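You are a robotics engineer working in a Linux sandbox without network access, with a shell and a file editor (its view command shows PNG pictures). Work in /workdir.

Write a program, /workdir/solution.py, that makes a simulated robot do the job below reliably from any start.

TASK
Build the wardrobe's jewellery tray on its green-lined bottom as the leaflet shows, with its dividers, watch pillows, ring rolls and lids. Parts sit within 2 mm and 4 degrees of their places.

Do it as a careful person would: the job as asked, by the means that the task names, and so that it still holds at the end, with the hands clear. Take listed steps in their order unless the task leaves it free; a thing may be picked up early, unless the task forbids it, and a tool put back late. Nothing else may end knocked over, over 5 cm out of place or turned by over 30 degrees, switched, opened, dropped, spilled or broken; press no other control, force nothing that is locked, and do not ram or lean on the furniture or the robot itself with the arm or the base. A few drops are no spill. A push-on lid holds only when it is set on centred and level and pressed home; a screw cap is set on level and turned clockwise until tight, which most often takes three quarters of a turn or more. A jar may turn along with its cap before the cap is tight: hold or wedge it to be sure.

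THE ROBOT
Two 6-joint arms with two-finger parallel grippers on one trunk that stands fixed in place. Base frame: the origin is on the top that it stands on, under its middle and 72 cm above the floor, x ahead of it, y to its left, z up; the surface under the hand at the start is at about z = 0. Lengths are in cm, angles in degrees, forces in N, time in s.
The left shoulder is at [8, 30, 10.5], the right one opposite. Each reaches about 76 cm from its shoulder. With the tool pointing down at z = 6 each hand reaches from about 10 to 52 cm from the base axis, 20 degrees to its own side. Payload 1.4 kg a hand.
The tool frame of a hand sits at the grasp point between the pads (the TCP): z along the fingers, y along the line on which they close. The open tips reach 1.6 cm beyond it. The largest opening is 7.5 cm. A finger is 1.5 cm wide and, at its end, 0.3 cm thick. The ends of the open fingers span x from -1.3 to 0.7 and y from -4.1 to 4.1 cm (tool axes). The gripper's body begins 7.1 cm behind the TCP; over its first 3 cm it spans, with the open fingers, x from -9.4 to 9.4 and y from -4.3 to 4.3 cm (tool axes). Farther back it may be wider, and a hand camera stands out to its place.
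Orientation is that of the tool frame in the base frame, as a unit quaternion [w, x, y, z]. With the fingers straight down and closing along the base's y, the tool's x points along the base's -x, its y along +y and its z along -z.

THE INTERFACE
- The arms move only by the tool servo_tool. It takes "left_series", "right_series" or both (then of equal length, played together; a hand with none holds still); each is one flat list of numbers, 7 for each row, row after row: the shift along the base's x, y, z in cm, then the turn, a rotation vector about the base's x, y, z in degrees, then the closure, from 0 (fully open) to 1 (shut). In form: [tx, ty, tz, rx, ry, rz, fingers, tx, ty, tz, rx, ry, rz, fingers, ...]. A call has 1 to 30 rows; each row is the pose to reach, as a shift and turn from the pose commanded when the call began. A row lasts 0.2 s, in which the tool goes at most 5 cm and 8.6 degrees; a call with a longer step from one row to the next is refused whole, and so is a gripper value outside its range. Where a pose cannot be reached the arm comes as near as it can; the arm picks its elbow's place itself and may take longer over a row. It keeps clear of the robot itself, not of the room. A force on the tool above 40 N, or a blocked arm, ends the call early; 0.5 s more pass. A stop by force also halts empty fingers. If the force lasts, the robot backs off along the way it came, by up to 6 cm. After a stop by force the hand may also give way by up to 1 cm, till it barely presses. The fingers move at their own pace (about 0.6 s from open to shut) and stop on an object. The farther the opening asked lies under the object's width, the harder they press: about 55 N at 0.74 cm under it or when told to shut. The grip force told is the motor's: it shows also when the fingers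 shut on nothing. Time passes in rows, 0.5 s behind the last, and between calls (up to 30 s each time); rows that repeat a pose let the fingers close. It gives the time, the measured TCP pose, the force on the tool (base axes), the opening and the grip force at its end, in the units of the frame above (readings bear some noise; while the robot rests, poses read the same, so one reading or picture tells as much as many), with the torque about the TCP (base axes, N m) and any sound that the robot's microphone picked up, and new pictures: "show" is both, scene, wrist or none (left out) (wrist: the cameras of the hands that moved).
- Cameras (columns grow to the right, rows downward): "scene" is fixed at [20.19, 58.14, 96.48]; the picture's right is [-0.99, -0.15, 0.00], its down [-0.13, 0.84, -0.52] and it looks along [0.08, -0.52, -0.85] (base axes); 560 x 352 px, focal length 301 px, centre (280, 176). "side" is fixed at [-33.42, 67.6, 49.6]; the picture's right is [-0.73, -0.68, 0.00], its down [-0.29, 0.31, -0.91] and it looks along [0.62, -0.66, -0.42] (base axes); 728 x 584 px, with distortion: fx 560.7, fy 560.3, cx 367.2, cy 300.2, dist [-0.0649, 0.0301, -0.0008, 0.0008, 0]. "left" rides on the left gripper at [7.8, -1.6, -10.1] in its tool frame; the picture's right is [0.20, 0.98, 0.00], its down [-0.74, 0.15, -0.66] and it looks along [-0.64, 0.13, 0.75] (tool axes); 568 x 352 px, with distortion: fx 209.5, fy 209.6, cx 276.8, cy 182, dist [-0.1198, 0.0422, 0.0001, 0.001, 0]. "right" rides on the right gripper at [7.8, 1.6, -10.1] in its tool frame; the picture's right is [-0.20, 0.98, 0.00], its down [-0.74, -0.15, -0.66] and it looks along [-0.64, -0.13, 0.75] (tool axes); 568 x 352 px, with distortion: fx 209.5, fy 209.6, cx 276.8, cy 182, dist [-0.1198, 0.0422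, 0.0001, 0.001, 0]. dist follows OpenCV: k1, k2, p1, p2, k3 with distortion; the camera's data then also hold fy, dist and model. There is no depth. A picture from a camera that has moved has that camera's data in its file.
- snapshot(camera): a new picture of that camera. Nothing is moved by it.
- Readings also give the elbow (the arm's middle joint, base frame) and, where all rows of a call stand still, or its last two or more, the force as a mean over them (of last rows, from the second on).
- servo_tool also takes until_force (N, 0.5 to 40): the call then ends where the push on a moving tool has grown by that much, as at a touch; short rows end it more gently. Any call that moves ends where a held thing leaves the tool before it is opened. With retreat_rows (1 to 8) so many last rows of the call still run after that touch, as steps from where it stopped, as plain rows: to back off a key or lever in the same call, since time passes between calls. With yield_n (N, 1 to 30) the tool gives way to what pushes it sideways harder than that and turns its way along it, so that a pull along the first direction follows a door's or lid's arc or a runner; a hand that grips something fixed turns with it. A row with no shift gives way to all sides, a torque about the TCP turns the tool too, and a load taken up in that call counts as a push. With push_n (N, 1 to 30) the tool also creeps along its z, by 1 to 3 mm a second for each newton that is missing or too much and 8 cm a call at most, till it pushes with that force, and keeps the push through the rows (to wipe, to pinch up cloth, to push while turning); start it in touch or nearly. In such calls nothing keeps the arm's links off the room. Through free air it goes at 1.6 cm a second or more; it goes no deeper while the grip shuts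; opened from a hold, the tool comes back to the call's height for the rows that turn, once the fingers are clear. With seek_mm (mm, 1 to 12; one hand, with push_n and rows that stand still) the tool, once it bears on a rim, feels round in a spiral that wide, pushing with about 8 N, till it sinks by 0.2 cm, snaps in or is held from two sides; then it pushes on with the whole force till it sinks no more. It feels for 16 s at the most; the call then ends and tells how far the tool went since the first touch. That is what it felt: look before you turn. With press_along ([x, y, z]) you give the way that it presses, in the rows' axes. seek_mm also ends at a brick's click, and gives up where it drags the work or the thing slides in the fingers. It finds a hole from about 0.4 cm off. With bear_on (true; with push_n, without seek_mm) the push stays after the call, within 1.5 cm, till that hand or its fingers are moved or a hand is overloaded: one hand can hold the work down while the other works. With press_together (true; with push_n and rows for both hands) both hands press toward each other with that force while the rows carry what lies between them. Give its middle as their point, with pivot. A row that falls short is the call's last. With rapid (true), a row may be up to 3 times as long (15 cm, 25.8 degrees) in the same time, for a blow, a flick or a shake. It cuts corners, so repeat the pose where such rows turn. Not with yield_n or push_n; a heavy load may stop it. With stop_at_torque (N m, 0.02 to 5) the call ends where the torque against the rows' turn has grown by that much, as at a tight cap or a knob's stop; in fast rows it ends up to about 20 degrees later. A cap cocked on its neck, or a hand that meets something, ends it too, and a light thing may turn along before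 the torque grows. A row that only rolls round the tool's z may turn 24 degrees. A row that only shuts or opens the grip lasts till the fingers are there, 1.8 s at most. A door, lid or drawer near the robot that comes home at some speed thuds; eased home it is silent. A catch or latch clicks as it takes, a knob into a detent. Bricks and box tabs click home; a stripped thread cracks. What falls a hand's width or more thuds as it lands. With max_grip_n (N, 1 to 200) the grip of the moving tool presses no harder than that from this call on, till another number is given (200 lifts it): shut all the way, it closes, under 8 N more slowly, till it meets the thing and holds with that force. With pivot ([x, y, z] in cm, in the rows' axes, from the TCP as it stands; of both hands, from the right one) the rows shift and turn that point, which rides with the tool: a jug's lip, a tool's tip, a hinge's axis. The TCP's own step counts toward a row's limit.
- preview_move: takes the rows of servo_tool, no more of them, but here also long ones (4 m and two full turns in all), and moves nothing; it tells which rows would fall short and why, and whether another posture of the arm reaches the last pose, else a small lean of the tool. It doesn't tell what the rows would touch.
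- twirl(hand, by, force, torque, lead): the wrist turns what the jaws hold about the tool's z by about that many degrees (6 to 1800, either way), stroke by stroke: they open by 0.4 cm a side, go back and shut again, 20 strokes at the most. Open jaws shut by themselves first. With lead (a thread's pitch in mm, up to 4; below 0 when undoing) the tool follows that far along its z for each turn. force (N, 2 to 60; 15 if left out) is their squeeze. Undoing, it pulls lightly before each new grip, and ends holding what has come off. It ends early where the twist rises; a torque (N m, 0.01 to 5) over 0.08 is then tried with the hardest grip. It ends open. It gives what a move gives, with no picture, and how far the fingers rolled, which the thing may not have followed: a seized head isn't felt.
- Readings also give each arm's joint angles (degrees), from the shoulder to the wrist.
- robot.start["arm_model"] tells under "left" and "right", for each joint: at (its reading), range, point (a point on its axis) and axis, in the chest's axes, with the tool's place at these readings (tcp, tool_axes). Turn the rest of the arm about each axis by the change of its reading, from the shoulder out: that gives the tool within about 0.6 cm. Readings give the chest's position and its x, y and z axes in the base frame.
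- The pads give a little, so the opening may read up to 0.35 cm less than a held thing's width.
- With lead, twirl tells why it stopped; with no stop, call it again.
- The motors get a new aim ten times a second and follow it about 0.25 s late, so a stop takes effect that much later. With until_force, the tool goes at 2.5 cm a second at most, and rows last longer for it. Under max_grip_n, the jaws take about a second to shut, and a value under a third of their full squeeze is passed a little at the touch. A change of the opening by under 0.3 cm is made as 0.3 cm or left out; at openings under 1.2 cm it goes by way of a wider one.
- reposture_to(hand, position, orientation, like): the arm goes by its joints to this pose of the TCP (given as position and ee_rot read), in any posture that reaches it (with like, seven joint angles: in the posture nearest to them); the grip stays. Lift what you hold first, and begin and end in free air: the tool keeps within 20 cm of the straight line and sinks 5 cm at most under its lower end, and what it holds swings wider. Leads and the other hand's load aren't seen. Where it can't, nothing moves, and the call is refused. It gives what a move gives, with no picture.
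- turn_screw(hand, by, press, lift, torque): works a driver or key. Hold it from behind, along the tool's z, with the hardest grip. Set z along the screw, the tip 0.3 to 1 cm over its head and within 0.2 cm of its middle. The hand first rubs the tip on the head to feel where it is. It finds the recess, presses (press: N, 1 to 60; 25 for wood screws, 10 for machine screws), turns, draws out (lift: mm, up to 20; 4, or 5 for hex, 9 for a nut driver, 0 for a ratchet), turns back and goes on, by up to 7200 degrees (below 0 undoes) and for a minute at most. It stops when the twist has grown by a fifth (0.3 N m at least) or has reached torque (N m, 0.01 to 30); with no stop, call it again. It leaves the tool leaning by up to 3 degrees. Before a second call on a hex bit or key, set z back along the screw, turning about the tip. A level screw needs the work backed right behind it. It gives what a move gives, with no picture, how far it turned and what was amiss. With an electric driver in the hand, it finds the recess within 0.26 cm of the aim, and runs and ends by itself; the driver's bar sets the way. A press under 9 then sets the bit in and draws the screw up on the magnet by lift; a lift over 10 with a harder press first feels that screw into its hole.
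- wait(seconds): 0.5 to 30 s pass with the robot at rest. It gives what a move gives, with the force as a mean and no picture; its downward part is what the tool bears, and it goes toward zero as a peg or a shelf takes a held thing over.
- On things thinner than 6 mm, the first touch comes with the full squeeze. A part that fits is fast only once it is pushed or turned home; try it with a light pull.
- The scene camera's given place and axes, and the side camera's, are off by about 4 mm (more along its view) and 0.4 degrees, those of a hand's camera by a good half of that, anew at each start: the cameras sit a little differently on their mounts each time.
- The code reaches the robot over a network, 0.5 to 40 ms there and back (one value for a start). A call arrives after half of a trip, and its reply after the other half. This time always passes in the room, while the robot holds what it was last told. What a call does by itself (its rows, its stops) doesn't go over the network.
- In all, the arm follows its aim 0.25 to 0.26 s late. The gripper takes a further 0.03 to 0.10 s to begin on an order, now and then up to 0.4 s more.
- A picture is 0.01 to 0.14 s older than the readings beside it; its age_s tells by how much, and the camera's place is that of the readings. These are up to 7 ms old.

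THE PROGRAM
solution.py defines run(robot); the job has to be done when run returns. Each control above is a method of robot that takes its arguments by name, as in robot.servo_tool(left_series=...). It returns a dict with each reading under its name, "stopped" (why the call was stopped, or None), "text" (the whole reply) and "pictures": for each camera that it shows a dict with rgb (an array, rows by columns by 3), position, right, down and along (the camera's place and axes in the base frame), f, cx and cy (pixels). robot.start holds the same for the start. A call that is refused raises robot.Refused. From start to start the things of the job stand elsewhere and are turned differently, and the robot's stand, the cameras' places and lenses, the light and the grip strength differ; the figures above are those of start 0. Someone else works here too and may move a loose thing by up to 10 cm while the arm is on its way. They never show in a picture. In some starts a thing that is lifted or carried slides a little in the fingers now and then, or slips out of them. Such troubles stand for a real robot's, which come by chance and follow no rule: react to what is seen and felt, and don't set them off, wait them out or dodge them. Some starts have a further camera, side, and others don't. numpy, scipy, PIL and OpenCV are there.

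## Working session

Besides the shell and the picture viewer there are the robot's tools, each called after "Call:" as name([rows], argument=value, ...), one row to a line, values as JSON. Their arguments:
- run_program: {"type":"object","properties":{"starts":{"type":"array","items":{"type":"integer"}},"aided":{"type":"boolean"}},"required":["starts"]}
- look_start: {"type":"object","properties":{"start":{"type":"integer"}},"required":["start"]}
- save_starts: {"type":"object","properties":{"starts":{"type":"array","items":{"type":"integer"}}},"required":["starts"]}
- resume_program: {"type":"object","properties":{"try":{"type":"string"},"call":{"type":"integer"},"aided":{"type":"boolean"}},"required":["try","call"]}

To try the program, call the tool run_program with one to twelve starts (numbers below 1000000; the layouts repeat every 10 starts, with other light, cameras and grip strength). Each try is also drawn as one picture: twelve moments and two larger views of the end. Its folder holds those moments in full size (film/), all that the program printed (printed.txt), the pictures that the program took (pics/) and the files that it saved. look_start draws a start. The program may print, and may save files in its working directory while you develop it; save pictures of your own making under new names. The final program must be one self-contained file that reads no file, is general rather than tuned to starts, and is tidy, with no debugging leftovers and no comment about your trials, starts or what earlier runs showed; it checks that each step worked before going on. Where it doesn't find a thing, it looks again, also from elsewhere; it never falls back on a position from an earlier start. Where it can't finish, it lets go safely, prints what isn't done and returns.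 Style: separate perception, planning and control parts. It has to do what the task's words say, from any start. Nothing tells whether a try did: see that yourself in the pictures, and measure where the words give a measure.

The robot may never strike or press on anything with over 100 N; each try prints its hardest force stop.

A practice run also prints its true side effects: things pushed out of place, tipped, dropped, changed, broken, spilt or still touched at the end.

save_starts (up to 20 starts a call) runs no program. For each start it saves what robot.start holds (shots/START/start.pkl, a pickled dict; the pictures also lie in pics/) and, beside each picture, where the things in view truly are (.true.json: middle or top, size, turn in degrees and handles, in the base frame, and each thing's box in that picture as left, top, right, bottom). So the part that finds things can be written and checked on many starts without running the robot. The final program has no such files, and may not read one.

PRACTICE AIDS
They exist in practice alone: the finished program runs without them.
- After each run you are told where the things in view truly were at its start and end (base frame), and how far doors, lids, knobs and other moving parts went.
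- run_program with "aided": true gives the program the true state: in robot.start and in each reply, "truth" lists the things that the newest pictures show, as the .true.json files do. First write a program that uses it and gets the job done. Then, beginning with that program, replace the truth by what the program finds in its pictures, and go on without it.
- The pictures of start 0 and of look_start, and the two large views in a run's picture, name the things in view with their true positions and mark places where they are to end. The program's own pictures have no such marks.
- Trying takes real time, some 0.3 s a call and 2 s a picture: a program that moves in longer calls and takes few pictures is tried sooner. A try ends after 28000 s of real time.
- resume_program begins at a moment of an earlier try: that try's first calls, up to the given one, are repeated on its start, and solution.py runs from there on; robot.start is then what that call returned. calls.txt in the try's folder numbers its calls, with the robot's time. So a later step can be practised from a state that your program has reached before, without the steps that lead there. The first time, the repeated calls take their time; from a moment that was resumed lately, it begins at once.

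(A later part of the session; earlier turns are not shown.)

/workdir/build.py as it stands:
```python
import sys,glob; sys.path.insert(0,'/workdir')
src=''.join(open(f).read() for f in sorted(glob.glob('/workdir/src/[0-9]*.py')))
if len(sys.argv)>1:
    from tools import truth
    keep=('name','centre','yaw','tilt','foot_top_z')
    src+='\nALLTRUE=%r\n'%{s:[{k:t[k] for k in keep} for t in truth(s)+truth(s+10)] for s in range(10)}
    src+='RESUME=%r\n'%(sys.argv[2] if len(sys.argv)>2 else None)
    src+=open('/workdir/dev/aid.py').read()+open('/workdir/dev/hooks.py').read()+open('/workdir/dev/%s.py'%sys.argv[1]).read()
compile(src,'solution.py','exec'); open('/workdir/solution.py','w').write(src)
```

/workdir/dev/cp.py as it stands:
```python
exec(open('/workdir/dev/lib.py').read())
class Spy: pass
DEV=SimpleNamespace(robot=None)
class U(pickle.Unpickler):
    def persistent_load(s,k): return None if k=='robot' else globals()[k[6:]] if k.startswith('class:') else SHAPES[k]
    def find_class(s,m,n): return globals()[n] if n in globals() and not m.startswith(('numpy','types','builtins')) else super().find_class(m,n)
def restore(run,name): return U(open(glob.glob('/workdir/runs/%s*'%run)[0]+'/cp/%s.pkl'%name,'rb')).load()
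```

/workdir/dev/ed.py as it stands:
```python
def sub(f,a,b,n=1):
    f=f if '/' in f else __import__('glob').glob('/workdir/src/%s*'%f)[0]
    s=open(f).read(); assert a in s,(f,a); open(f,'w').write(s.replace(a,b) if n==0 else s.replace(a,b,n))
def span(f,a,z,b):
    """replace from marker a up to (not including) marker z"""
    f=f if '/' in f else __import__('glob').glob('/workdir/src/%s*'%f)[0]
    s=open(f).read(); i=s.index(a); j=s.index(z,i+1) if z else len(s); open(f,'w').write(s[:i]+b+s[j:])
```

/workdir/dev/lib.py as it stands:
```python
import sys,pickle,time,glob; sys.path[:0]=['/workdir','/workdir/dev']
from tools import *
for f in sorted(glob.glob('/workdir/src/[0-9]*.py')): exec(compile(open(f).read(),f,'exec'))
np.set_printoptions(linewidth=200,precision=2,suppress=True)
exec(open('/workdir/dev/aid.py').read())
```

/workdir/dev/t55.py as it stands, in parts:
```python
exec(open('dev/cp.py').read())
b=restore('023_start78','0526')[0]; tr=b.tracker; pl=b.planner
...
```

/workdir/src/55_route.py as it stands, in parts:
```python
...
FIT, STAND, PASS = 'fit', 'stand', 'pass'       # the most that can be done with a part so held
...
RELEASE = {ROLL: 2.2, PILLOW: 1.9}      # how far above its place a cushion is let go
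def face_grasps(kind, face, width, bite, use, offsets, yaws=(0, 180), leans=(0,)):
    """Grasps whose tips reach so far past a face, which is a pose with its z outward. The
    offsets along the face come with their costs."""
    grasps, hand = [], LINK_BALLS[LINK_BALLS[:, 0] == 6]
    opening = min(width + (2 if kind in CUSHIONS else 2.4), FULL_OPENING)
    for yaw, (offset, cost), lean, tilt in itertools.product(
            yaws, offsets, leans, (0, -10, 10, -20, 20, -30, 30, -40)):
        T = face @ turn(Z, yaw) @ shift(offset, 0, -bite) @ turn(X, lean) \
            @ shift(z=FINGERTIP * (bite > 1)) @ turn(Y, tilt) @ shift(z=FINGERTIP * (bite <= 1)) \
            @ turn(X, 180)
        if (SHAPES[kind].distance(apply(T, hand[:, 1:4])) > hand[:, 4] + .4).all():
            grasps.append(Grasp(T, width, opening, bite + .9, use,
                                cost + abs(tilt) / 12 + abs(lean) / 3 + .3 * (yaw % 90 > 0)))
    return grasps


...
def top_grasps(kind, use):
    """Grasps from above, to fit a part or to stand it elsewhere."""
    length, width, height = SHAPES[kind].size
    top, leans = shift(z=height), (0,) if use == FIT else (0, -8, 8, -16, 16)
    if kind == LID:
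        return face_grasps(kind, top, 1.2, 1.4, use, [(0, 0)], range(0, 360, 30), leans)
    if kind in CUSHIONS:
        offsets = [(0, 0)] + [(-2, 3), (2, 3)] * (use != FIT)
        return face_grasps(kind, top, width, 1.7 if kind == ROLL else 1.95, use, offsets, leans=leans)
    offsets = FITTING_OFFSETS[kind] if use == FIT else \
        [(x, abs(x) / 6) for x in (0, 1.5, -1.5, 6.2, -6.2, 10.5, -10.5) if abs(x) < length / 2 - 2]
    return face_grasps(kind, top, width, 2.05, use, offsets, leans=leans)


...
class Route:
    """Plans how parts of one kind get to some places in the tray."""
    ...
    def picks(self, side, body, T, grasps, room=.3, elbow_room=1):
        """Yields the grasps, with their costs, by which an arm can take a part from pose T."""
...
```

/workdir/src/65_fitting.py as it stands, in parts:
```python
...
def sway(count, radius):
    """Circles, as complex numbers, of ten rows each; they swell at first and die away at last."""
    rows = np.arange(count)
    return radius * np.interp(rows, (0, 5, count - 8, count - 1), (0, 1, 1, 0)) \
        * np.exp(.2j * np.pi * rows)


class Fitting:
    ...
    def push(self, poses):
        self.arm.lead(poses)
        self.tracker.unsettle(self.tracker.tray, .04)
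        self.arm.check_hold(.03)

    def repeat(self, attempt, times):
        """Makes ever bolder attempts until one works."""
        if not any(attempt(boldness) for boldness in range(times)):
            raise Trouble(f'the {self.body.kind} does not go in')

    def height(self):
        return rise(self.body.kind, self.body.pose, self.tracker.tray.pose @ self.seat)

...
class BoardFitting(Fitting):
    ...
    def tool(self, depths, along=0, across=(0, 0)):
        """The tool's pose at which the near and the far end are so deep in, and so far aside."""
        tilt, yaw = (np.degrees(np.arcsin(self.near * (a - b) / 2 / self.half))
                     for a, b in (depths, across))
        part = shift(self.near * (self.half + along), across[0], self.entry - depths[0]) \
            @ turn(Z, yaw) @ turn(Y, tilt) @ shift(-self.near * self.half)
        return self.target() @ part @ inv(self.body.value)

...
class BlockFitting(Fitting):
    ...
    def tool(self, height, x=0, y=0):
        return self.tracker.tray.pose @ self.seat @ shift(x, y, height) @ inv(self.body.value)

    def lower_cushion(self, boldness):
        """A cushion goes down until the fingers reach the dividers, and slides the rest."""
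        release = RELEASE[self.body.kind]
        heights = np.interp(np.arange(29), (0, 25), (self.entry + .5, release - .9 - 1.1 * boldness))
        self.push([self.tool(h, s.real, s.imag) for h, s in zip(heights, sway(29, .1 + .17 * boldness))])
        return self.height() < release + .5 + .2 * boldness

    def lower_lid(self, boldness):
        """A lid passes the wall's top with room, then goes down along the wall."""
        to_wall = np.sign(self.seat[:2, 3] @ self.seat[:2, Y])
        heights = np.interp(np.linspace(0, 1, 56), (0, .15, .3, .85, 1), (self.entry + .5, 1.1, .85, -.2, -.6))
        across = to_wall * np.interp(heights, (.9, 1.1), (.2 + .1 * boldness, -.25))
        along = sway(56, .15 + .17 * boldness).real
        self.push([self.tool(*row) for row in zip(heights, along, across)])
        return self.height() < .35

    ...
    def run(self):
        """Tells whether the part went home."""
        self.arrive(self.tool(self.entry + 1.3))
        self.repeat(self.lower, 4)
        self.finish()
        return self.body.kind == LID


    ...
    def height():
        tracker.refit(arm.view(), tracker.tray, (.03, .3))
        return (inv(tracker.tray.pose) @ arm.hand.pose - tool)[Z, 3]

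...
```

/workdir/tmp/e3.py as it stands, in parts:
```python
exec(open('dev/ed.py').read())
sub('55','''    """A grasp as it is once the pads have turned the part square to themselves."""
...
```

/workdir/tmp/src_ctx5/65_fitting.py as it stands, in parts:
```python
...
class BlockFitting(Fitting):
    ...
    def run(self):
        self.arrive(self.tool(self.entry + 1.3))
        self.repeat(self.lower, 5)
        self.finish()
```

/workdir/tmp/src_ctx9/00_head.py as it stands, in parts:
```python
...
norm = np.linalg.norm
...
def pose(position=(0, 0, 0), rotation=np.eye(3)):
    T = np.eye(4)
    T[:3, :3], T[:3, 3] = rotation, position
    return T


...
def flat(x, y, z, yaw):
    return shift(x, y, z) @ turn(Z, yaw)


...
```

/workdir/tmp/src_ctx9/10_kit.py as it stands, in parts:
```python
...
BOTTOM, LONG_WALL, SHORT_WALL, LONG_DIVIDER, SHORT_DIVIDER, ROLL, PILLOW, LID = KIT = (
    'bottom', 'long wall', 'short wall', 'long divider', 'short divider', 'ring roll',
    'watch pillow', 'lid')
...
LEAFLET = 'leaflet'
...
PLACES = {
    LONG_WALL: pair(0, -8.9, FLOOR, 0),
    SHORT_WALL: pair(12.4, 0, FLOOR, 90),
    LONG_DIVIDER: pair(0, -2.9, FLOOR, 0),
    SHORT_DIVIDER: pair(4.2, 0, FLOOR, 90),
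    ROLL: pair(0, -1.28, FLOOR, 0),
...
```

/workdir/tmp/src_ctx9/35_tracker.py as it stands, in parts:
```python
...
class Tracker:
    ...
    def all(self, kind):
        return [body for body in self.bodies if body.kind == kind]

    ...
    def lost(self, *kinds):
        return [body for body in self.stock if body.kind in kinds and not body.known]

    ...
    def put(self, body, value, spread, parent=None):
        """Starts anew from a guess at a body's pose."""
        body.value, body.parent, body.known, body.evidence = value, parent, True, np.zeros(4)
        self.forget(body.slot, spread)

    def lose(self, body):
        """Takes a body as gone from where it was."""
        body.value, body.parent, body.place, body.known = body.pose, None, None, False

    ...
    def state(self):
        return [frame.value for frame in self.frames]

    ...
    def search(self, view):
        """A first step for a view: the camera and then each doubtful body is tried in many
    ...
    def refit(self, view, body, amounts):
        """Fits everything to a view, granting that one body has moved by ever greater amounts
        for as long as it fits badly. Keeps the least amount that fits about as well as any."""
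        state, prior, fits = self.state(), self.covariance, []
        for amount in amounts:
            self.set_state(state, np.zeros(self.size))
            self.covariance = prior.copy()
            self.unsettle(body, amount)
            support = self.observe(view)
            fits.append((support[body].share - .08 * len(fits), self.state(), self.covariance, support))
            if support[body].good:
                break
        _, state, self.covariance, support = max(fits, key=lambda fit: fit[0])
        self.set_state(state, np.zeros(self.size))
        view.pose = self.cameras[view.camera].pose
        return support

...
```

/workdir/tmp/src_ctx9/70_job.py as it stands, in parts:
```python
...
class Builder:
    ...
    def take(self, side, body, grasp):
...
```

View /workdir/tmp/a.png

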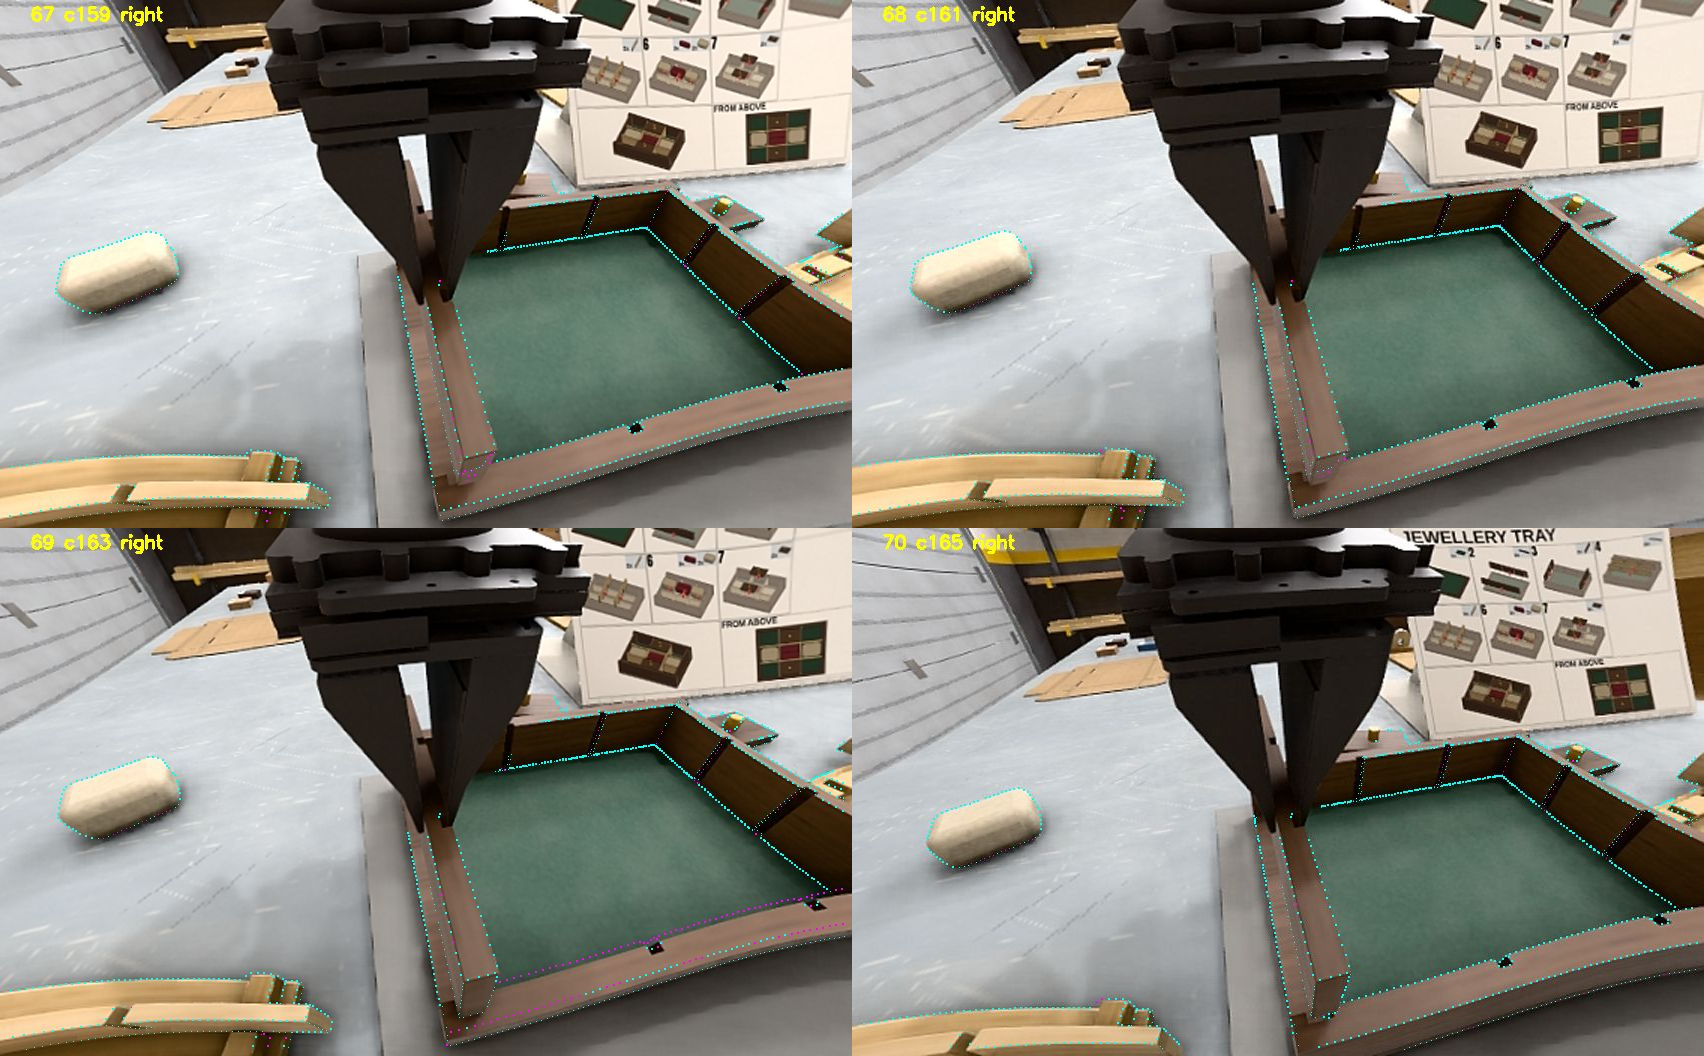

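```bash
cd /workdir && cat > tmp/e.py <<'EOF'
exec(open('dev/ed.py').read())
span('65',"        release = RELEASE[self.body.kind]\n","    def lower_lid","""        release, count = RELEASE[self.body.kind], 59 + 30 * (boldness > 0)
        heights = np.interp(np.linspace(0, 1, count), (0, .06, .8, .96),
                            (self.entry + .5, self.entry - .1, release, release - .9 - .8 * boldness))
        self.push([self.tool(h, s.real, s.imag)
                   for h, s in zip(heights, sway(count, .22 + .14 * boldness))])
        return self.height() < release + .5 + .15 * boldness

""")
sub('65',"self.repeat(self.lower, 4)","self.repeat(self.lower, 5)")
sub('35',"""            fits.append((support[body].share - .08 * len(fits), self.state(), self.covariance, support))
""","""            merit = support[body].share - .08 * len(fits) - .3 * support[body].poor
            fits.append((merit, self.state(), self.covariance, support))
""")
EOF
python tmp/e.py; sed -n '/class BlockFitting/,/def press_home/p' src/65_fitting.py; ls runs/028_start84/cp | tr '\n' ' '; cat dev/run_few.py; python build.py run_few /workdir/runs/028_start84/cp/0297.pkl
```

```text
class BlockFitting(Fitting):
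    """Lowers a cushion or a lid into its cell."""

    def tool(self, height, x=0, y=0):
        return self.tracker.tray.pose @ self.seat @ shift(x, y, height) @ inv(self.body.value)

    def lower_cushion(self, boldness):
        """A cushion goes down until the fingers reach the dividers, and slides the rest."""
        release, count = RELEASE[self.body.kind], 59 + 30 * (boldness > 0)
        heights = np.interp(np.linspace(0, 1, count), (0, .06, .8, .96),
                            (self.entry + .5, self.entry - .1, release, release - .9 - .8 * boldness))
        self.push([self.tool(h, s.real, s.imag)
                   for h, s in zip(heights, sway(count, .22 + .14 * boldness))])
        return self.height() < release + .5 + .15 * boldness

    def lower_lid(self, boldness):
        """A lid passes the wall's top with room, then goes down along the wall."""
        to_wall = np.sign(self.seat[:2, 3] @ self.seat[:2, Y])
        heights = np.interp(np.linspace(0, 1, 56), (0, .15, .3, .85, 1), (self.entry + .5, 1.1, .85, -.2, -.6))
        across = to_wall * np.interp(heights, (.9, 1.1), (.2 + .1 * boldness, -.25))
        along = sway(56, .15 + .17 * boldness).real
        self.push([self.tool(*row) for row in zip(heights, along, across)])
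        return self.height() < .35

    def lower(self, boldness):
        self.hover(lambda: self.tool(self.entry + .5), 2)
        return self.lower_lid(boldness) if self.body.kind == LID else self.lower_cushion(boldness)

    def run(self):
        """Tells whether the part went home."""
        self.arrive(self.tool(self.entry + 1.3))
        self.repeat(self.lower, 5)
        self.finish()
        return self.body.kind == LID


def press_home(arm, body, seat, grasp):
0021.pkl 0031.pkl 0049.pkl 0058.pkl 0077.pkl 0086.pkl 0104.pkl 0121.pkl 0134.pkl 0146.pkl 0157.pkl 0175.pkl 0185.pkl 0203.pkl 0212.pkl 0230.pkl 0239.pkl 0258.pkl 0267.pkl 0285.pkl 0297.pkl 0320.pkl 0331.pkl 0346.pkl 0355.pkl 0366.pkl 0373.pkl 0383.pkl 0391.pkl 0401.pkl 0412.pkl 0419.pkl 0428.pkl 0439.pkl 0446.pkl 0463.pkl 0471.pkl 0487.pkl 0498.pkl 0505.pkl 0514.pkl 0528.pkl 0538.pkl search0021_13.pkl search0134_5.pkl search0346_5.pkl VERBOSE=True; MOST_TROUBLES=6; MOST_STEPS=5
def run(robot):
    DEV.robot=robot=Spy(robot)
    try:
        if RESUME: b=restore(RESUME); b.troubles=0
        else: b=Builder(robot); b.scout.survey()
        b.build(); b.clear_away()
        undone=[k for k,_ in b.jobs()]; print('undone',undone,'troubles',b.troubles); note('UNDONE',*undone)
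    except Exception: note('CRASH',traceback.format_exc()[-1200:]); print('CRASH')
    note('END %.0fs'%(time.time()-DEV.t0))
```

Call:
resume_program(try="028_start84", call=297, aided=true)

```text
start 84: the program ran to its end; ended at 855 s after 59 calls; force stops 0; side effects: none; picture: runs/029_start84/film.png
truly, at the start (base frame, cm): lined tray bottom middle [48.2, 24.6, 1.2], turned -169.0 degrees; long tray wall middle [14.0, 55.0, 3.2], turned -85.0 degrees; short tray wall middle [30.7, 2.2, 3.2], turned 176.0 degrees; long divider middle [23.0, 55.7, 2.7], turned -85.0 degrees; short divider middle [30.0, -6.7, 2.7], turned -4.0 degrees; watch pillow middle [37.9, 64.1, 1.9], turned 127.0 degrees; ring roll middle [28.4, -19.5, 1.6], turned 148.0 degrees; cell lid middle [14.1, 1.4, 1.3], turned 105.0 degrees; long tray wall middle [18.5, 55.3, 3.2], turned 95.0 degrees; short tray wall middle [30.3, -2.2, 3.2], turned -4.0 degrees; long divider middle [27.5, 56.1, 2.7], turned -85.0 degrees; short divider middle [29.7, -11.2, 2.7], turned -4.0 degrees; watch pillow middle [15.2, 19.8, 1.9], turned 97.0 degrees; ring roll middle [31.5, -27.4, 1.6], turned 20.0 degrees; cell lid middle [42.8, -10.1, 1.3], turned -93.0 degrees; leaflet middle [59.9, -10.0, 11.8], turned -90.0 degrees
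truly, at the end (base frame, cm): lined tray bottom middle [39.7, 24.3, 1.2], turned -170.0 degrees; long tray wall middle [38.2, 33.1, 3.5], turned -170.0 degrees; short tray wall middle [51.9, 26.4, 3.5], turned 100.0 degrees; long divider middle [39.2, 27.2, 3.0], turned -170.0 degrees; short divider middle [35.5, 23.6, 3.0], turned -80.0 degrees; watch pillow middle [37.9, 64.1, 1.9], turned 127.0 degrees; ring roll middle [39.6, 25.5, 2.8], turned -171.0 degrees; cell lid middle [14.1, 1.4, 1.3], turned 105.0 degrees; long tray wall middle [41.1, 15.5, 3.5], turned 10.0 degrees; short tray wall middle [27.4, 22.3, 3.5], turned -80.0 degrees; long divider middle [40.1, 21.4, 3.0], turned -171.0 degrees; short divider middle [43.8, 25.0, 3.0], turned -80.0 degrees; watch pillow middle [15.2, 19.8, 1.9], turned 97.0 degrees; ring roll middle [37.6, 43.9, 1.6], turned 75.0 degrees; cell lid middle [42.8, -10.1, 1.3], turned -93.0 degrees; long board holder middle [20.6, 55.5, 1.1], turned -85.0 degrees
undone ['ring roll', 'watch pillow', 'watch pillow', 'lid', 'lid'] troubles 0
```

```bash
cd /workdir && grep -E "lower|press|TROUBLE|PLACED" runs/029*/log.txt | cut -c1-200; python build.py run_few /workdir/runs/023_start72/cp/0301.pkl
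```

```text
[306|128|750]   lower 0 2.35 ok
[314|130|767]   press 4.02
[316|131|770] PLACED lwa 0.02 ok; lwa 0.02 ok; swa 0.05 ok; swa 0.03 ok; ldi 0.07 ok; ldi 0.04 ok; sdi 0.03 ok; sdi 0.06 ok; rro 0.04 ok;
```

Call:
resume_program(try="023_start72", call=301, aided=true)

```text
start 72: the program ran to its end; ended at 896 s after 56 calls; force stops 0; side effects: none; picture: runs/030_start72/film.png
truly, at the start (base frame, cm): lined tray bottom middle [31.7, 13.2, 1.2], turned -93.0 degrees; long tray wall middle [15.1, 46.5, 2.3], turned -77.0 degrees; short tray wall middle [26.5, -7.1, 3.2], turned 180.0 degrees; long divider middle [36.6, 50.1, 2.7], turned -89.0 degrees; short divider middle [26.5, -16.1, 2.7], turned 0.0 degrees; watch pillow middle [62.9, 34.3, 1.9], turned 74.0 degrees; ring roll middle [12.5, 10.3, 1.6], turned -11.0 degrees; cell lid middle [55.6, 21.5, 1.3], turned -67.0 degrees; long tray wall middle [32.1, 50.0, 3.2], turned 91.0 degrees; short tray wall middle [26.5, -11.6, 3.2], turned 0.0 degrees; long divider middle [41.1, 50.2, 2.7], turned -89.0 degrees; short divider middle [26.5, -20.6, 2.7], turned 0.0 degrees; watch pillow middle [47.8, 32.7, 1.9], turned -19.0 degrees; ring roll middle [20.8, -29.8, 1.6], turned -95.0 degrees; cell lid middle [57.0, 9.9, 1.3], turned 91.0 degrees; long board holder middle [34.4, 50.0, 1.1], turned -89.0 degrees
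truly, at the end (base frame, cm): lined tray bottom middle [31.6, 13.2, 1.2], turned -93.0 degrees; long tray wall middle [40.5, 12.7, 3.5], turned 87.0 degrees; short tray wall middle [32.3, 25.6, 3.5], turned 177.0 degrees; long divider middle [28.7, 13.4, 3.0], turned 87.0 degrees; short divider middle [31.8, 17.5, 3.0], turned 177.0 degrees; watch pillow middle [62.9, 34.3, 1.9], turned 74.0 degrees; ring roll middle [30.4, 13.2, 2.8], turned -93.0 degrees; cell lid middle [55.6, 21.5, 1.3], turned -67.0 degrees; long tray wall middle [22.7, 13.8, 3.5], turned -93.0 degrees; short tray wall middle [30.8, 0.9, 3.5], turned -3.0 degrees; long divider middle [34.5, 13.1, 3.0], turned 87.0 degrees; short divider middle [31.3, 9.1, 3.0], turned -3.0 degrees; watch pillow middle [32.1, 21.4, 3.1], turned -93.0 degrees; ring roll middle [32.9, 13.3, 2.8], turned -93.0 degrees; cell lid middle [57.0, 9.9, 1.3], turned 91.0 degrees; long board holder middle [34.3, 50.0, 1.1], turned -89.0 degrees
undone ['watch pillow', 'lid', 'lid'] troubles 0
```

```bash
cd /workdir && grep -E "lower|press|TROUBLE|PLACED| T dq" runs/030*/log.txt | cut -c1-200
```

```text
[309|124|790]     lead 59 T dq 0.05 -0.87 -0.84 0.61 -0.08 -0.25 q -54 39 67 49 108 28 F 0 -2 2 w 2.44
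[310|125|790]   lower 0 2.52 ok
[311|125|793]     lead 5 T dq 0.08 0.02 0.21 -0.28 0.14 -0.08 q -54 39 68 49 108 28 F 0 -1 0 w 2.44
[318|127|807]     lead 18 T dq 0.01 -0.48 -1.55 1.39 0.02 -0.14 q -54 39 68 48 108 28 F 3 4 7 w 0.00
[318|127|807]   press 4.10
[320|128|810] PLACED lwa 0.07 ok; lwa 0.06 ok; swa 0.10 ok; swa 0.08 ok; ldi 0.06 ok; ldi 0.08 ok; sdi 0.04 ok; sdi 0.08 ok; rro 0.00 ok; rro 0.00 ok;
[339|135|860]     lead 59 T dq 0.07 -0.51 -0.56 0.46 0.01 0.01 q 28 6 113 61 92 -70 F 0 0 4 w 4.95
[340|136|860]   lower 0 1.53 ok
[341|136|862]     lead 4 T dq 0.03 -0.09 0.09 -0.10 0.06 0.10 q 28 6 113 61 92 -70 F 0 1 0 w 4.95
[349|138|882]     lead 18 T dq -0.07 -1.01 -1.32 1.62 -0.06 -0.07 q 10 1 118 61 92 92 F 0 1 8 w 0.00
[349|138|882]   press 4.51
[351|139|885] PLACED lwa 0.08 ok; lwa 0.06 ok; swa 0.08 ok; swa 0.09 ok; ldi 0.06 ok; ldi 0.08 ok; sdi 0.02 ok; sdi 0.07 ok; rro 0.00 ok; rro 0.00 ok; wpi 0.00 ok;
```

```bash
cd /workdir && cat > dev/moves.py <<'EOF'
import glob,re,numpy as np
for f in sorted(glob.glob('runs/*/log.txt')):
    L=open(f).read().split('\n'); take=None
    for i,l in enumerate(L):
        m=re.search(r'TAKE (.*?) (left|right) (\S+) (\S+)',l)
        if m: take=m
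        if 'is not where it was' in l and take and take[1] in l:
            found=next((x for x in L[i:] if 'FOUND' in x),'')
            k=take[1][0]+take[1].split()[-1][:2]; p=np.array([float(take[3]),float(take[4])])
            c=[np.array([float(a),float(b)]) for a,b in re.findall(k+r'\((-?\d+),(-?\d+)',found)]
            if c:
                q=min(c,key=lambda x:abs(np.linalg.norm(x-p)-7)); r=lambda v:min(np.hypot(v[0]-8,v[1]-30),np.hypot(v[0]-8,v[1]+30))
                print(f[5:16],take[1],p.round(),q,'d %.0f r %.0f->%.0f'%(np.linalg.norm(p-q),r(p),r(q)))
EOF
python dev/moves.py; cat src/20_arm_model.py
```

```text
013_start54 long wall [14. 55.] [19. 55.] d 5 r 26->27
013_start55 long divider [ 22. -40.] [ 22. -39.] d 1 r 17->17
013_start55 long divider [ 22. -39.] [ 22. -39.] d 0 r 16->17
013_start55 long divider [ 22. -39.] [ 40. -39.] d 18 r 17->33
013_start55 long divider [ 40. -39.] [ 40. -39.] d 0 r 33->33
013_start55 long divider [ 40. -39.] [ 40. -39.] d 0 r 33->33
013_start55 long divider [ 40. -39.] [ 40. -39.] d 0 r 33->33
013_start55 long divider [ 40. -39.] [ 41. -39.] d 1 r 33->34
013_start55 long divider [ 41. -39.] [ 40. -39.] d 1 r 34->33
013_start55 long divider [ 40. -39.] [ 41. -39.] d 1 r 34->34
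013_start55 long divider [ 41. -39.] [ 41. -39.] d 1 r 34->34
013_start55 long divider [ 41. -39.] [ 41. -39.] d 0 r 34->34
013_start55 long divider [ 41. -39.] [ 40. -39.] d 1 r 34->33
013_start55 long divider [ 40. -39.] [ 40. -39.] d 1 r 34->33
013_start55 long divider [ 40. -39.] [ 40. -39.] d 0 r 34->33
013_start55 long divider [ 40. -39.] [ 40. -39.] d 0 r 34->33
013_start55 long divider [ 40. -39.] [ 39. -40.] d 1 r 34->33
013_start55 long divider [ 39. -40.] [ 38. -39.] d 1 r 32->31
013_start55 long divider [ 38. -39.] [ 38. -39.] d 0 r 32->31
013_start55 long divider [ 38. -39.] [ 38. -39.] d 0 r 31->31
013_start55 long divider [ 38. -39.] [ 39. -39.] d 1 r 32->32
013_start55 long divider [ 39. -39.] [ 38. -39.] d 1 r 32->31
016_start62 ring roll [12. 10.] [10. 15.] d 5 r 20->15
016_start63 watch pillow [  4. -11.] [ -1. -13.] d 6 r 19->19
018_start66 short divider [32. 18.] [33. 18.] d 1 r 27->28
018_start67 lid [44.  3.] [45. -4.] d 7 r 45->45
018_start69 long wall [53. 27.] [ 2. 50.] d 56 r 45->21
018_start69 long wall [31. 11.] [ 2. 50.] d 49 r 30->21
018_start69 long wall [31. 11.] [ 2. 50.] d 49 r 30->21
018_start69 long wall [31. 11.] [ 2. 50.] d 49 r 30->21
018_start69 long divider [27. 56.] [32. 56.] d 5 r 32->35
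018_start75 short divider [32. 27.] [32. 27.] d 0 r 24->24
018_start75 short divider [32. 27.] [32. 26.] d 1 r 24->24
018_start75 lid [16. -4.] [10. -1.] d 6 r 28->29
023_start71 ring roll [ 12. -48.] [ 16. -41.] d 8 r 19->14
023_start73 ring roll [  3. -48.] [ -1. -44.] d 6 r 19->17
023_start76 ring roll [ 41. -24.] [ 44. -16.] d 8 r 34->39
023_start78 watch pillow [43. 55.] [61. 52.] d 18 r 44->57
028_start80 lid [ 43. -24.] [ 42. -31.] d 7 r 35->34
028_start85 ring roll [15. -4.] [11. -7.] d 5 r 27->23
028_start88 long wall [52. 37.] [49. 30.] d 8 r 45->41


# ======================================================================================
# Models: the arms
# ======================================================================================

class Chain:
    """Nominal kinematics of an arm: a turret, three pitch joints, a wrist yaw and a roll."""

    def __init__(self, start, side):
        model, joints = start['arm_model'][side], [0, 1, 3, 4, 5, 6]
        mirror = -np.sign(model['axis'][0][Z])
        sense, zero = np.array([mirror, 1, 1, 1, mirror, mirror]), np.array([0, 0, 0, 0, 90, 0])
        at = zero + sense * (np.array(model['at'])[joints] - zero)
        self.limits = np.sort(zero + sense * (np.array(model['range'])[joints].T - zero), 0).T
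        chest = np.array(start['chest position'])
        points = np.array(model['point'])[joints] + chest
        self.base = points[0] * (1, 1, 0)
        turret = flat(*self.base, -at[0])
        _, shoulder, elbow, wrist, yaw_joint, _ = apply(inv(turret), points)
        along = rot((0, at[1:4].sum(), 0))[:, Z]
        self.shoulder = shoulder * (1, 0, 1)
        self.upper = norm(elbow - shoulder)
        self.fore = rot((0, -at[1:3].sum(), 0)) @ (elbow - wrist) * (-1, 0, -1)
        self.neck = (yaw_joint - wrist) @ along
        centre = apply(turret, wrist + self.neck * along)
        self.tool = np.array(model['tool_axes']) @ (model['tcp'] + chest - centre)

    def links(self, q):
        """The frames of the six joints and of the tool, for one posture or many."""
        q = np.moveaxis(np.asarray(q, float), -1, 0)
        steps = (pose(self.base) @ turn(Z, -q[0]), pose(self.shoulder) @ turn(Y, q[1]),
                 shift(z=self.upper) @ turn(Y, q[2]), pose(self.fore) @ turn(Y, q[3]),
                 shift(z=self.neck) @ turn(X, 90 - q[4]), turn(Z, -q[5]), pose(self.tool))
        return list(itertools.accumulate(steps, np.matmul))

    def forward(self, q):
        return self.links(q)[-1]

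    def inverse(self, T):
        """The elbow-up joint angles for tool poses; NaN where they are out of reach."""
        wrist = T[..., :3, 3] - T[..., :3, :3] @ self.tool - self.base
        azimuth = np.degrees(np.arctan2(wrist[..., Y], wrist[..., X]))
        R = turn(Z, -azimuth) @ T
        pitch = np.arctan2(R[..., 0, 2], R[..., 2, 2]) % (2 * np.pi)
        out = np.hypot(wrist[..., X], wrist[..., Y]) - self.shoulder[X] - self.neck * np.sin(pitch)
        up = wrist[..., Z] - self.shoulder[Z] - self.neck * np.cos(pitch)
        a, b = self.upper, norm(self.fore)
        with np.errstate(invalid='ignore'):
            bend = np.arccos((out ** 2 + up ** 2 - a * a - b * b) / (2 * a * b))
        lift = np.arctan2(out, up) - np.arctan2(b * np.sin(bend), a + b * np.cos(bend))
        elbow = bend - np.arctan2(self.fore[X], self.fore[Z])
        yaw = np.arccos(np.clip(-R[..., 1, 2], -1, 1))
        roll = -np.arctan2(R[..., 1, 0], R[..., 1, 1])
        angles = (-np.radians(azimuth), lift, elbow, pitch - lift - elbow, yaw, roll)
        return np.degrees(np.stack(angles, -1))

    def margin(self, q):
        """How far postures are from a joint limit, from a straight elbow, or from having the
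        wrist over the base."""
        room = np.minimum(q - self.limits[:, 0], self.limits[:, 1] - q).min(-1)
        out = self.links(q * (0, 1, 1, 1, 1, 1))[4][..., X, 3] - self.base[X]
        return np.nan_to_num(np.min([room, (q[..., 2] - 28) / 2, 3 * (out - 9)], 0), nan=-90)

    def balls(self, q):
        """Centres of the balls of LINK_BALLS, for one posture or many."""
        frames = np.stack(self.links(q), -3)[..., LINK_BALLS[:, 0].astype(int), :3, :]
        return (frames[..., :3] @ LINK_BALLS[:, 1:4, None])[..., 0] + frames[..., 3]


def row_of_balls(link, start, end, radius, count):
    return np.c_[np.full(count, link), np.linspace(start, end, count), np.full(count, radius)]


# Balls that enclose an arm behind its fingers: link, centre in that link's frame, radius.
LINK_BALLS = np.vstack([
    row_of_balls(0, (0, 0, 2.5), (1, 0, 9), 5.3, 3),
    row_of_balls(1, (0, 0, 4), (0, 0, 20), 4.2, 5),
    row_of_balls(2, (0, 0, 0), (-5, 0, 3), 5.5, 2),
    row_of_balls(2, (-6, 0, 7), (-6, 0, 21), 3.8, 5),
    row_of_balls(3, (0, 0, 0), (0, 0, 7), 5, 3),
    row_of_balls(4, (-6, 0, 0), (0, 0, 3), 4.6, 2),
    row_of_balls(6, (-6.5, -2.2, -10), (-6.5, 2.2, -10), 3.4, 2),
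    row_of_balls(6, (-2.5, -2.2, -10), (-2.5, 2.2, -10), 3.4, 2),
    row_of_balls(6, (1.5, 0, -12), (5, 0, -12), 2.2, 2),
    row_of_balls(6, (8, 0, -11), (8, 0, -11), 3.4, 1),
])
BALL_RADII = LINK_BALLS[:, 4]
FOOT = box((-6, 7.5), 22.5, (-9, 5.7), UNKNOWN)      # the room kept free round an arm's base
MAST_BALLS = np.vstack([(0, 0, 2, 6), row_of_balls(0, (0, 0, 7), (-12, 0, 48), 4, 10)[:, 1:]])

# Cuts through a finger in the tool frame: z, least x, greatest x, thickness.
FINGER_CUTS = ((1.55, -.8, .6, .22), (-2, -3.3, .9, .6), (-5.5, -5, 1.2, 2.4),
               (-7.3, -5.5, 1.2, 2.4))
FINGERTIP = FINGER_CUTS[0][0]
FULL_OPENING = 7.5
RAISED = np.array([0, -22, 98, 72, 90, 0.])     # a posture with the hand high and drawn in


def finger_points(opening):
    """Points on the outline of both fingers, in the tool frame."""
    points = []
    for a, b in zip(FINGER_CUTS, FINGER_CUTS[1:-1]):
        for z, low, high, thickness in np.linspace(a, b, 4, endpoint=False):
            outer = opening / 2 + thickness
            across = np.linspace(low, high, 2 + int((high - low) / .8))
            points.append(grid(across, (-outer, outer), (z,)))
    return np.vstack(points)


def gripper_shape(side, opening, grow=.25):
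    """What the gripper hides from a camera, drawn slightly too large."""
    mirror = 1 if side == 'left' else -1
    solids = [Solid([(x, sign * (opening / 2 + y), z + grow) for z, low, high, thickness in cuts
                     for x in (low - grow, high + grow) for y in (-.6 * grow, thickness + grow)],
                    UNKNOWN)
              for sign in (-1, 1) for cuts in zip(FINGER_CUTS, FINGER_CUTS[1:])]
    rack = mirror * (opening / 2 + np.array([-3.8, 2]))
    solids.append(Solid(grid((-1.5, .7), rack, (-8, -6.1)), UNKNOWN))
    solids.append(Solid(grid((-9, .1), (-5.8 * mirror, 5.4 * mirror), (-14, -6.9)), UNKNOWN))
    return Shape(solids)


def read_pose(reply, side):
    w, x, y, z = reply[side + '_ee_rot']
    return pose(reply[side + '_position'], Rotation.from_quat((x, y, z, w)).as_matrix())
```

```bash
cd /workdir && cat > dev/t57.py <<'EOF'
exec(open('dev/cp.py').read())
b=restore('023_start78','0526')[0]; tr=b.tracker; pl=b.planner
for x in tr.bodies:
    if x.kind in (LEAFLET,*HOLDERS) or x.place is None and x.kind in PLACES: tr.lose(x)
for kind in (PILLOW,LID,ROLL,LONG_WALL):
  body=(tr.lost(kind) or tr.all(kind))[0]; tr.lose(body)
  for r in (54,57,60,63,66):
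    out=[]
    for yaw in (0,30,60,90):
        tr.put(body,flat(8+r,30,0,yaw),np.zeros(6)); R=Route(pl,b.finder.bare_table,kind,PLACES[kind])
        g=next(R.picks('left',body,body.pose,top_grasps(kind,STAND)),None)
        out.append('-' if g is None else '%d/%d'%(np.degrees(np.arcsin(g.pose[Z,X])).round(),np.degrees(np.arcsin(g.pose[Z,Y])).round()))
    print(kind,r,*out)
  tr.lose(body)
EOF
python build.py && python dev/t57.py
```

```text
watch pillow 54 -30/0 -30/0 30/0 0/16
watch pillow 57 -30/0 -29/-16 30/8 -
watch pillow 60 - -29/-16 29/16 -
watch pillow 63 - - - -
watch pillow 66 - - - -
lid 54 -30/0 -30/0 -30/0 -30/0
lid 57 40/0 40/0 40/0 40/0
lid 60 29/-16 29/-16 29/16 29/-16
lid 63 - - - -
lid 66 - - - -
ring roll 54 -30/0 -30/0 30/0 0/16
ring roll 57 -30/0 -29/-16 40/0 -
ring roll 60 - -29/-16 29/16 -
ring roll 63 - - - -
ring roll 66 - - - -
long wall 54 -10/0 -10/0 30/0 0/16
long wall 57 -20/0 -20/0 40/0 -
long wall 60 -20/0 -30/0 10/16 -
long wall 63 -30/0 -30/-8 29/16 -
long wall 66 -30/0 -29/-16 - -
```

```bash
cd /workdir && cat > tmp/e.py <<'EOF'
exec(open('dev/ed.py').read())
sub('55',"""    for yaw, (offset, cost), lean, tilt in itertools.product(
            yaws, offsets, leans, (0, -10, 10, -20, 20, -30, 30, -40)):
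""","""    tilts = (0, -10, 10, -20, 20, -30, 30, -40) + (40, -50) * (use != FIT)
    for yaw, (offset, cost), lean, tilt in itertools.product(yaws, offsets, leans, tilts):
""")
sub('55',"(0, -8, 8, -16, 16)","(0, -8, 8, -16, 16, -25, 25)")
EOF
python tmp/e.py; python build.py && time python dev/t57.py
```

```text
watch pillow 54 -30/0 -30/0 30/0 0/16
watch pillow 57 -40/0 -40/0 50/0 0/25
watch pillow 60 -40/0 -40/-8 49/8 -
watch pillow 63 - -36/-25 18/25 -
watch pillow 66 - - - -
lid 54 -30/0 -30/0 -30/0 -30/0
lid 57 -40/0 -40/0 -40/0 -40/0
lid 60 -40/0 -40/0 -40/0 -40/0
lid 63 18/25 18/-25 18/25 18/25
lid 66 - - - -
ring roll 54 -30/0 -30/0 30/0 0/16
ring roll 57 -40/0 -40/0 40/0 0/25
ring roll 60 -40/0 -40/-8 49/8 -
ring roll 63 - -36/-25 18/25 -
ring roll 66 - -36/-25 - -
long wall 54 -10/0 -10/0 30/0 0/16
long wall 57 -20/0 -20/0 40/0 0/25
long wall 60 -20/0 -30/0 10/16 -
long wall 63 -30/0 -40/0 0/25 -
long wall 66 -40/0 -40/0 18/25 -
real	0m1.705s
user	0m1.777s
sys	0m0.115s
```

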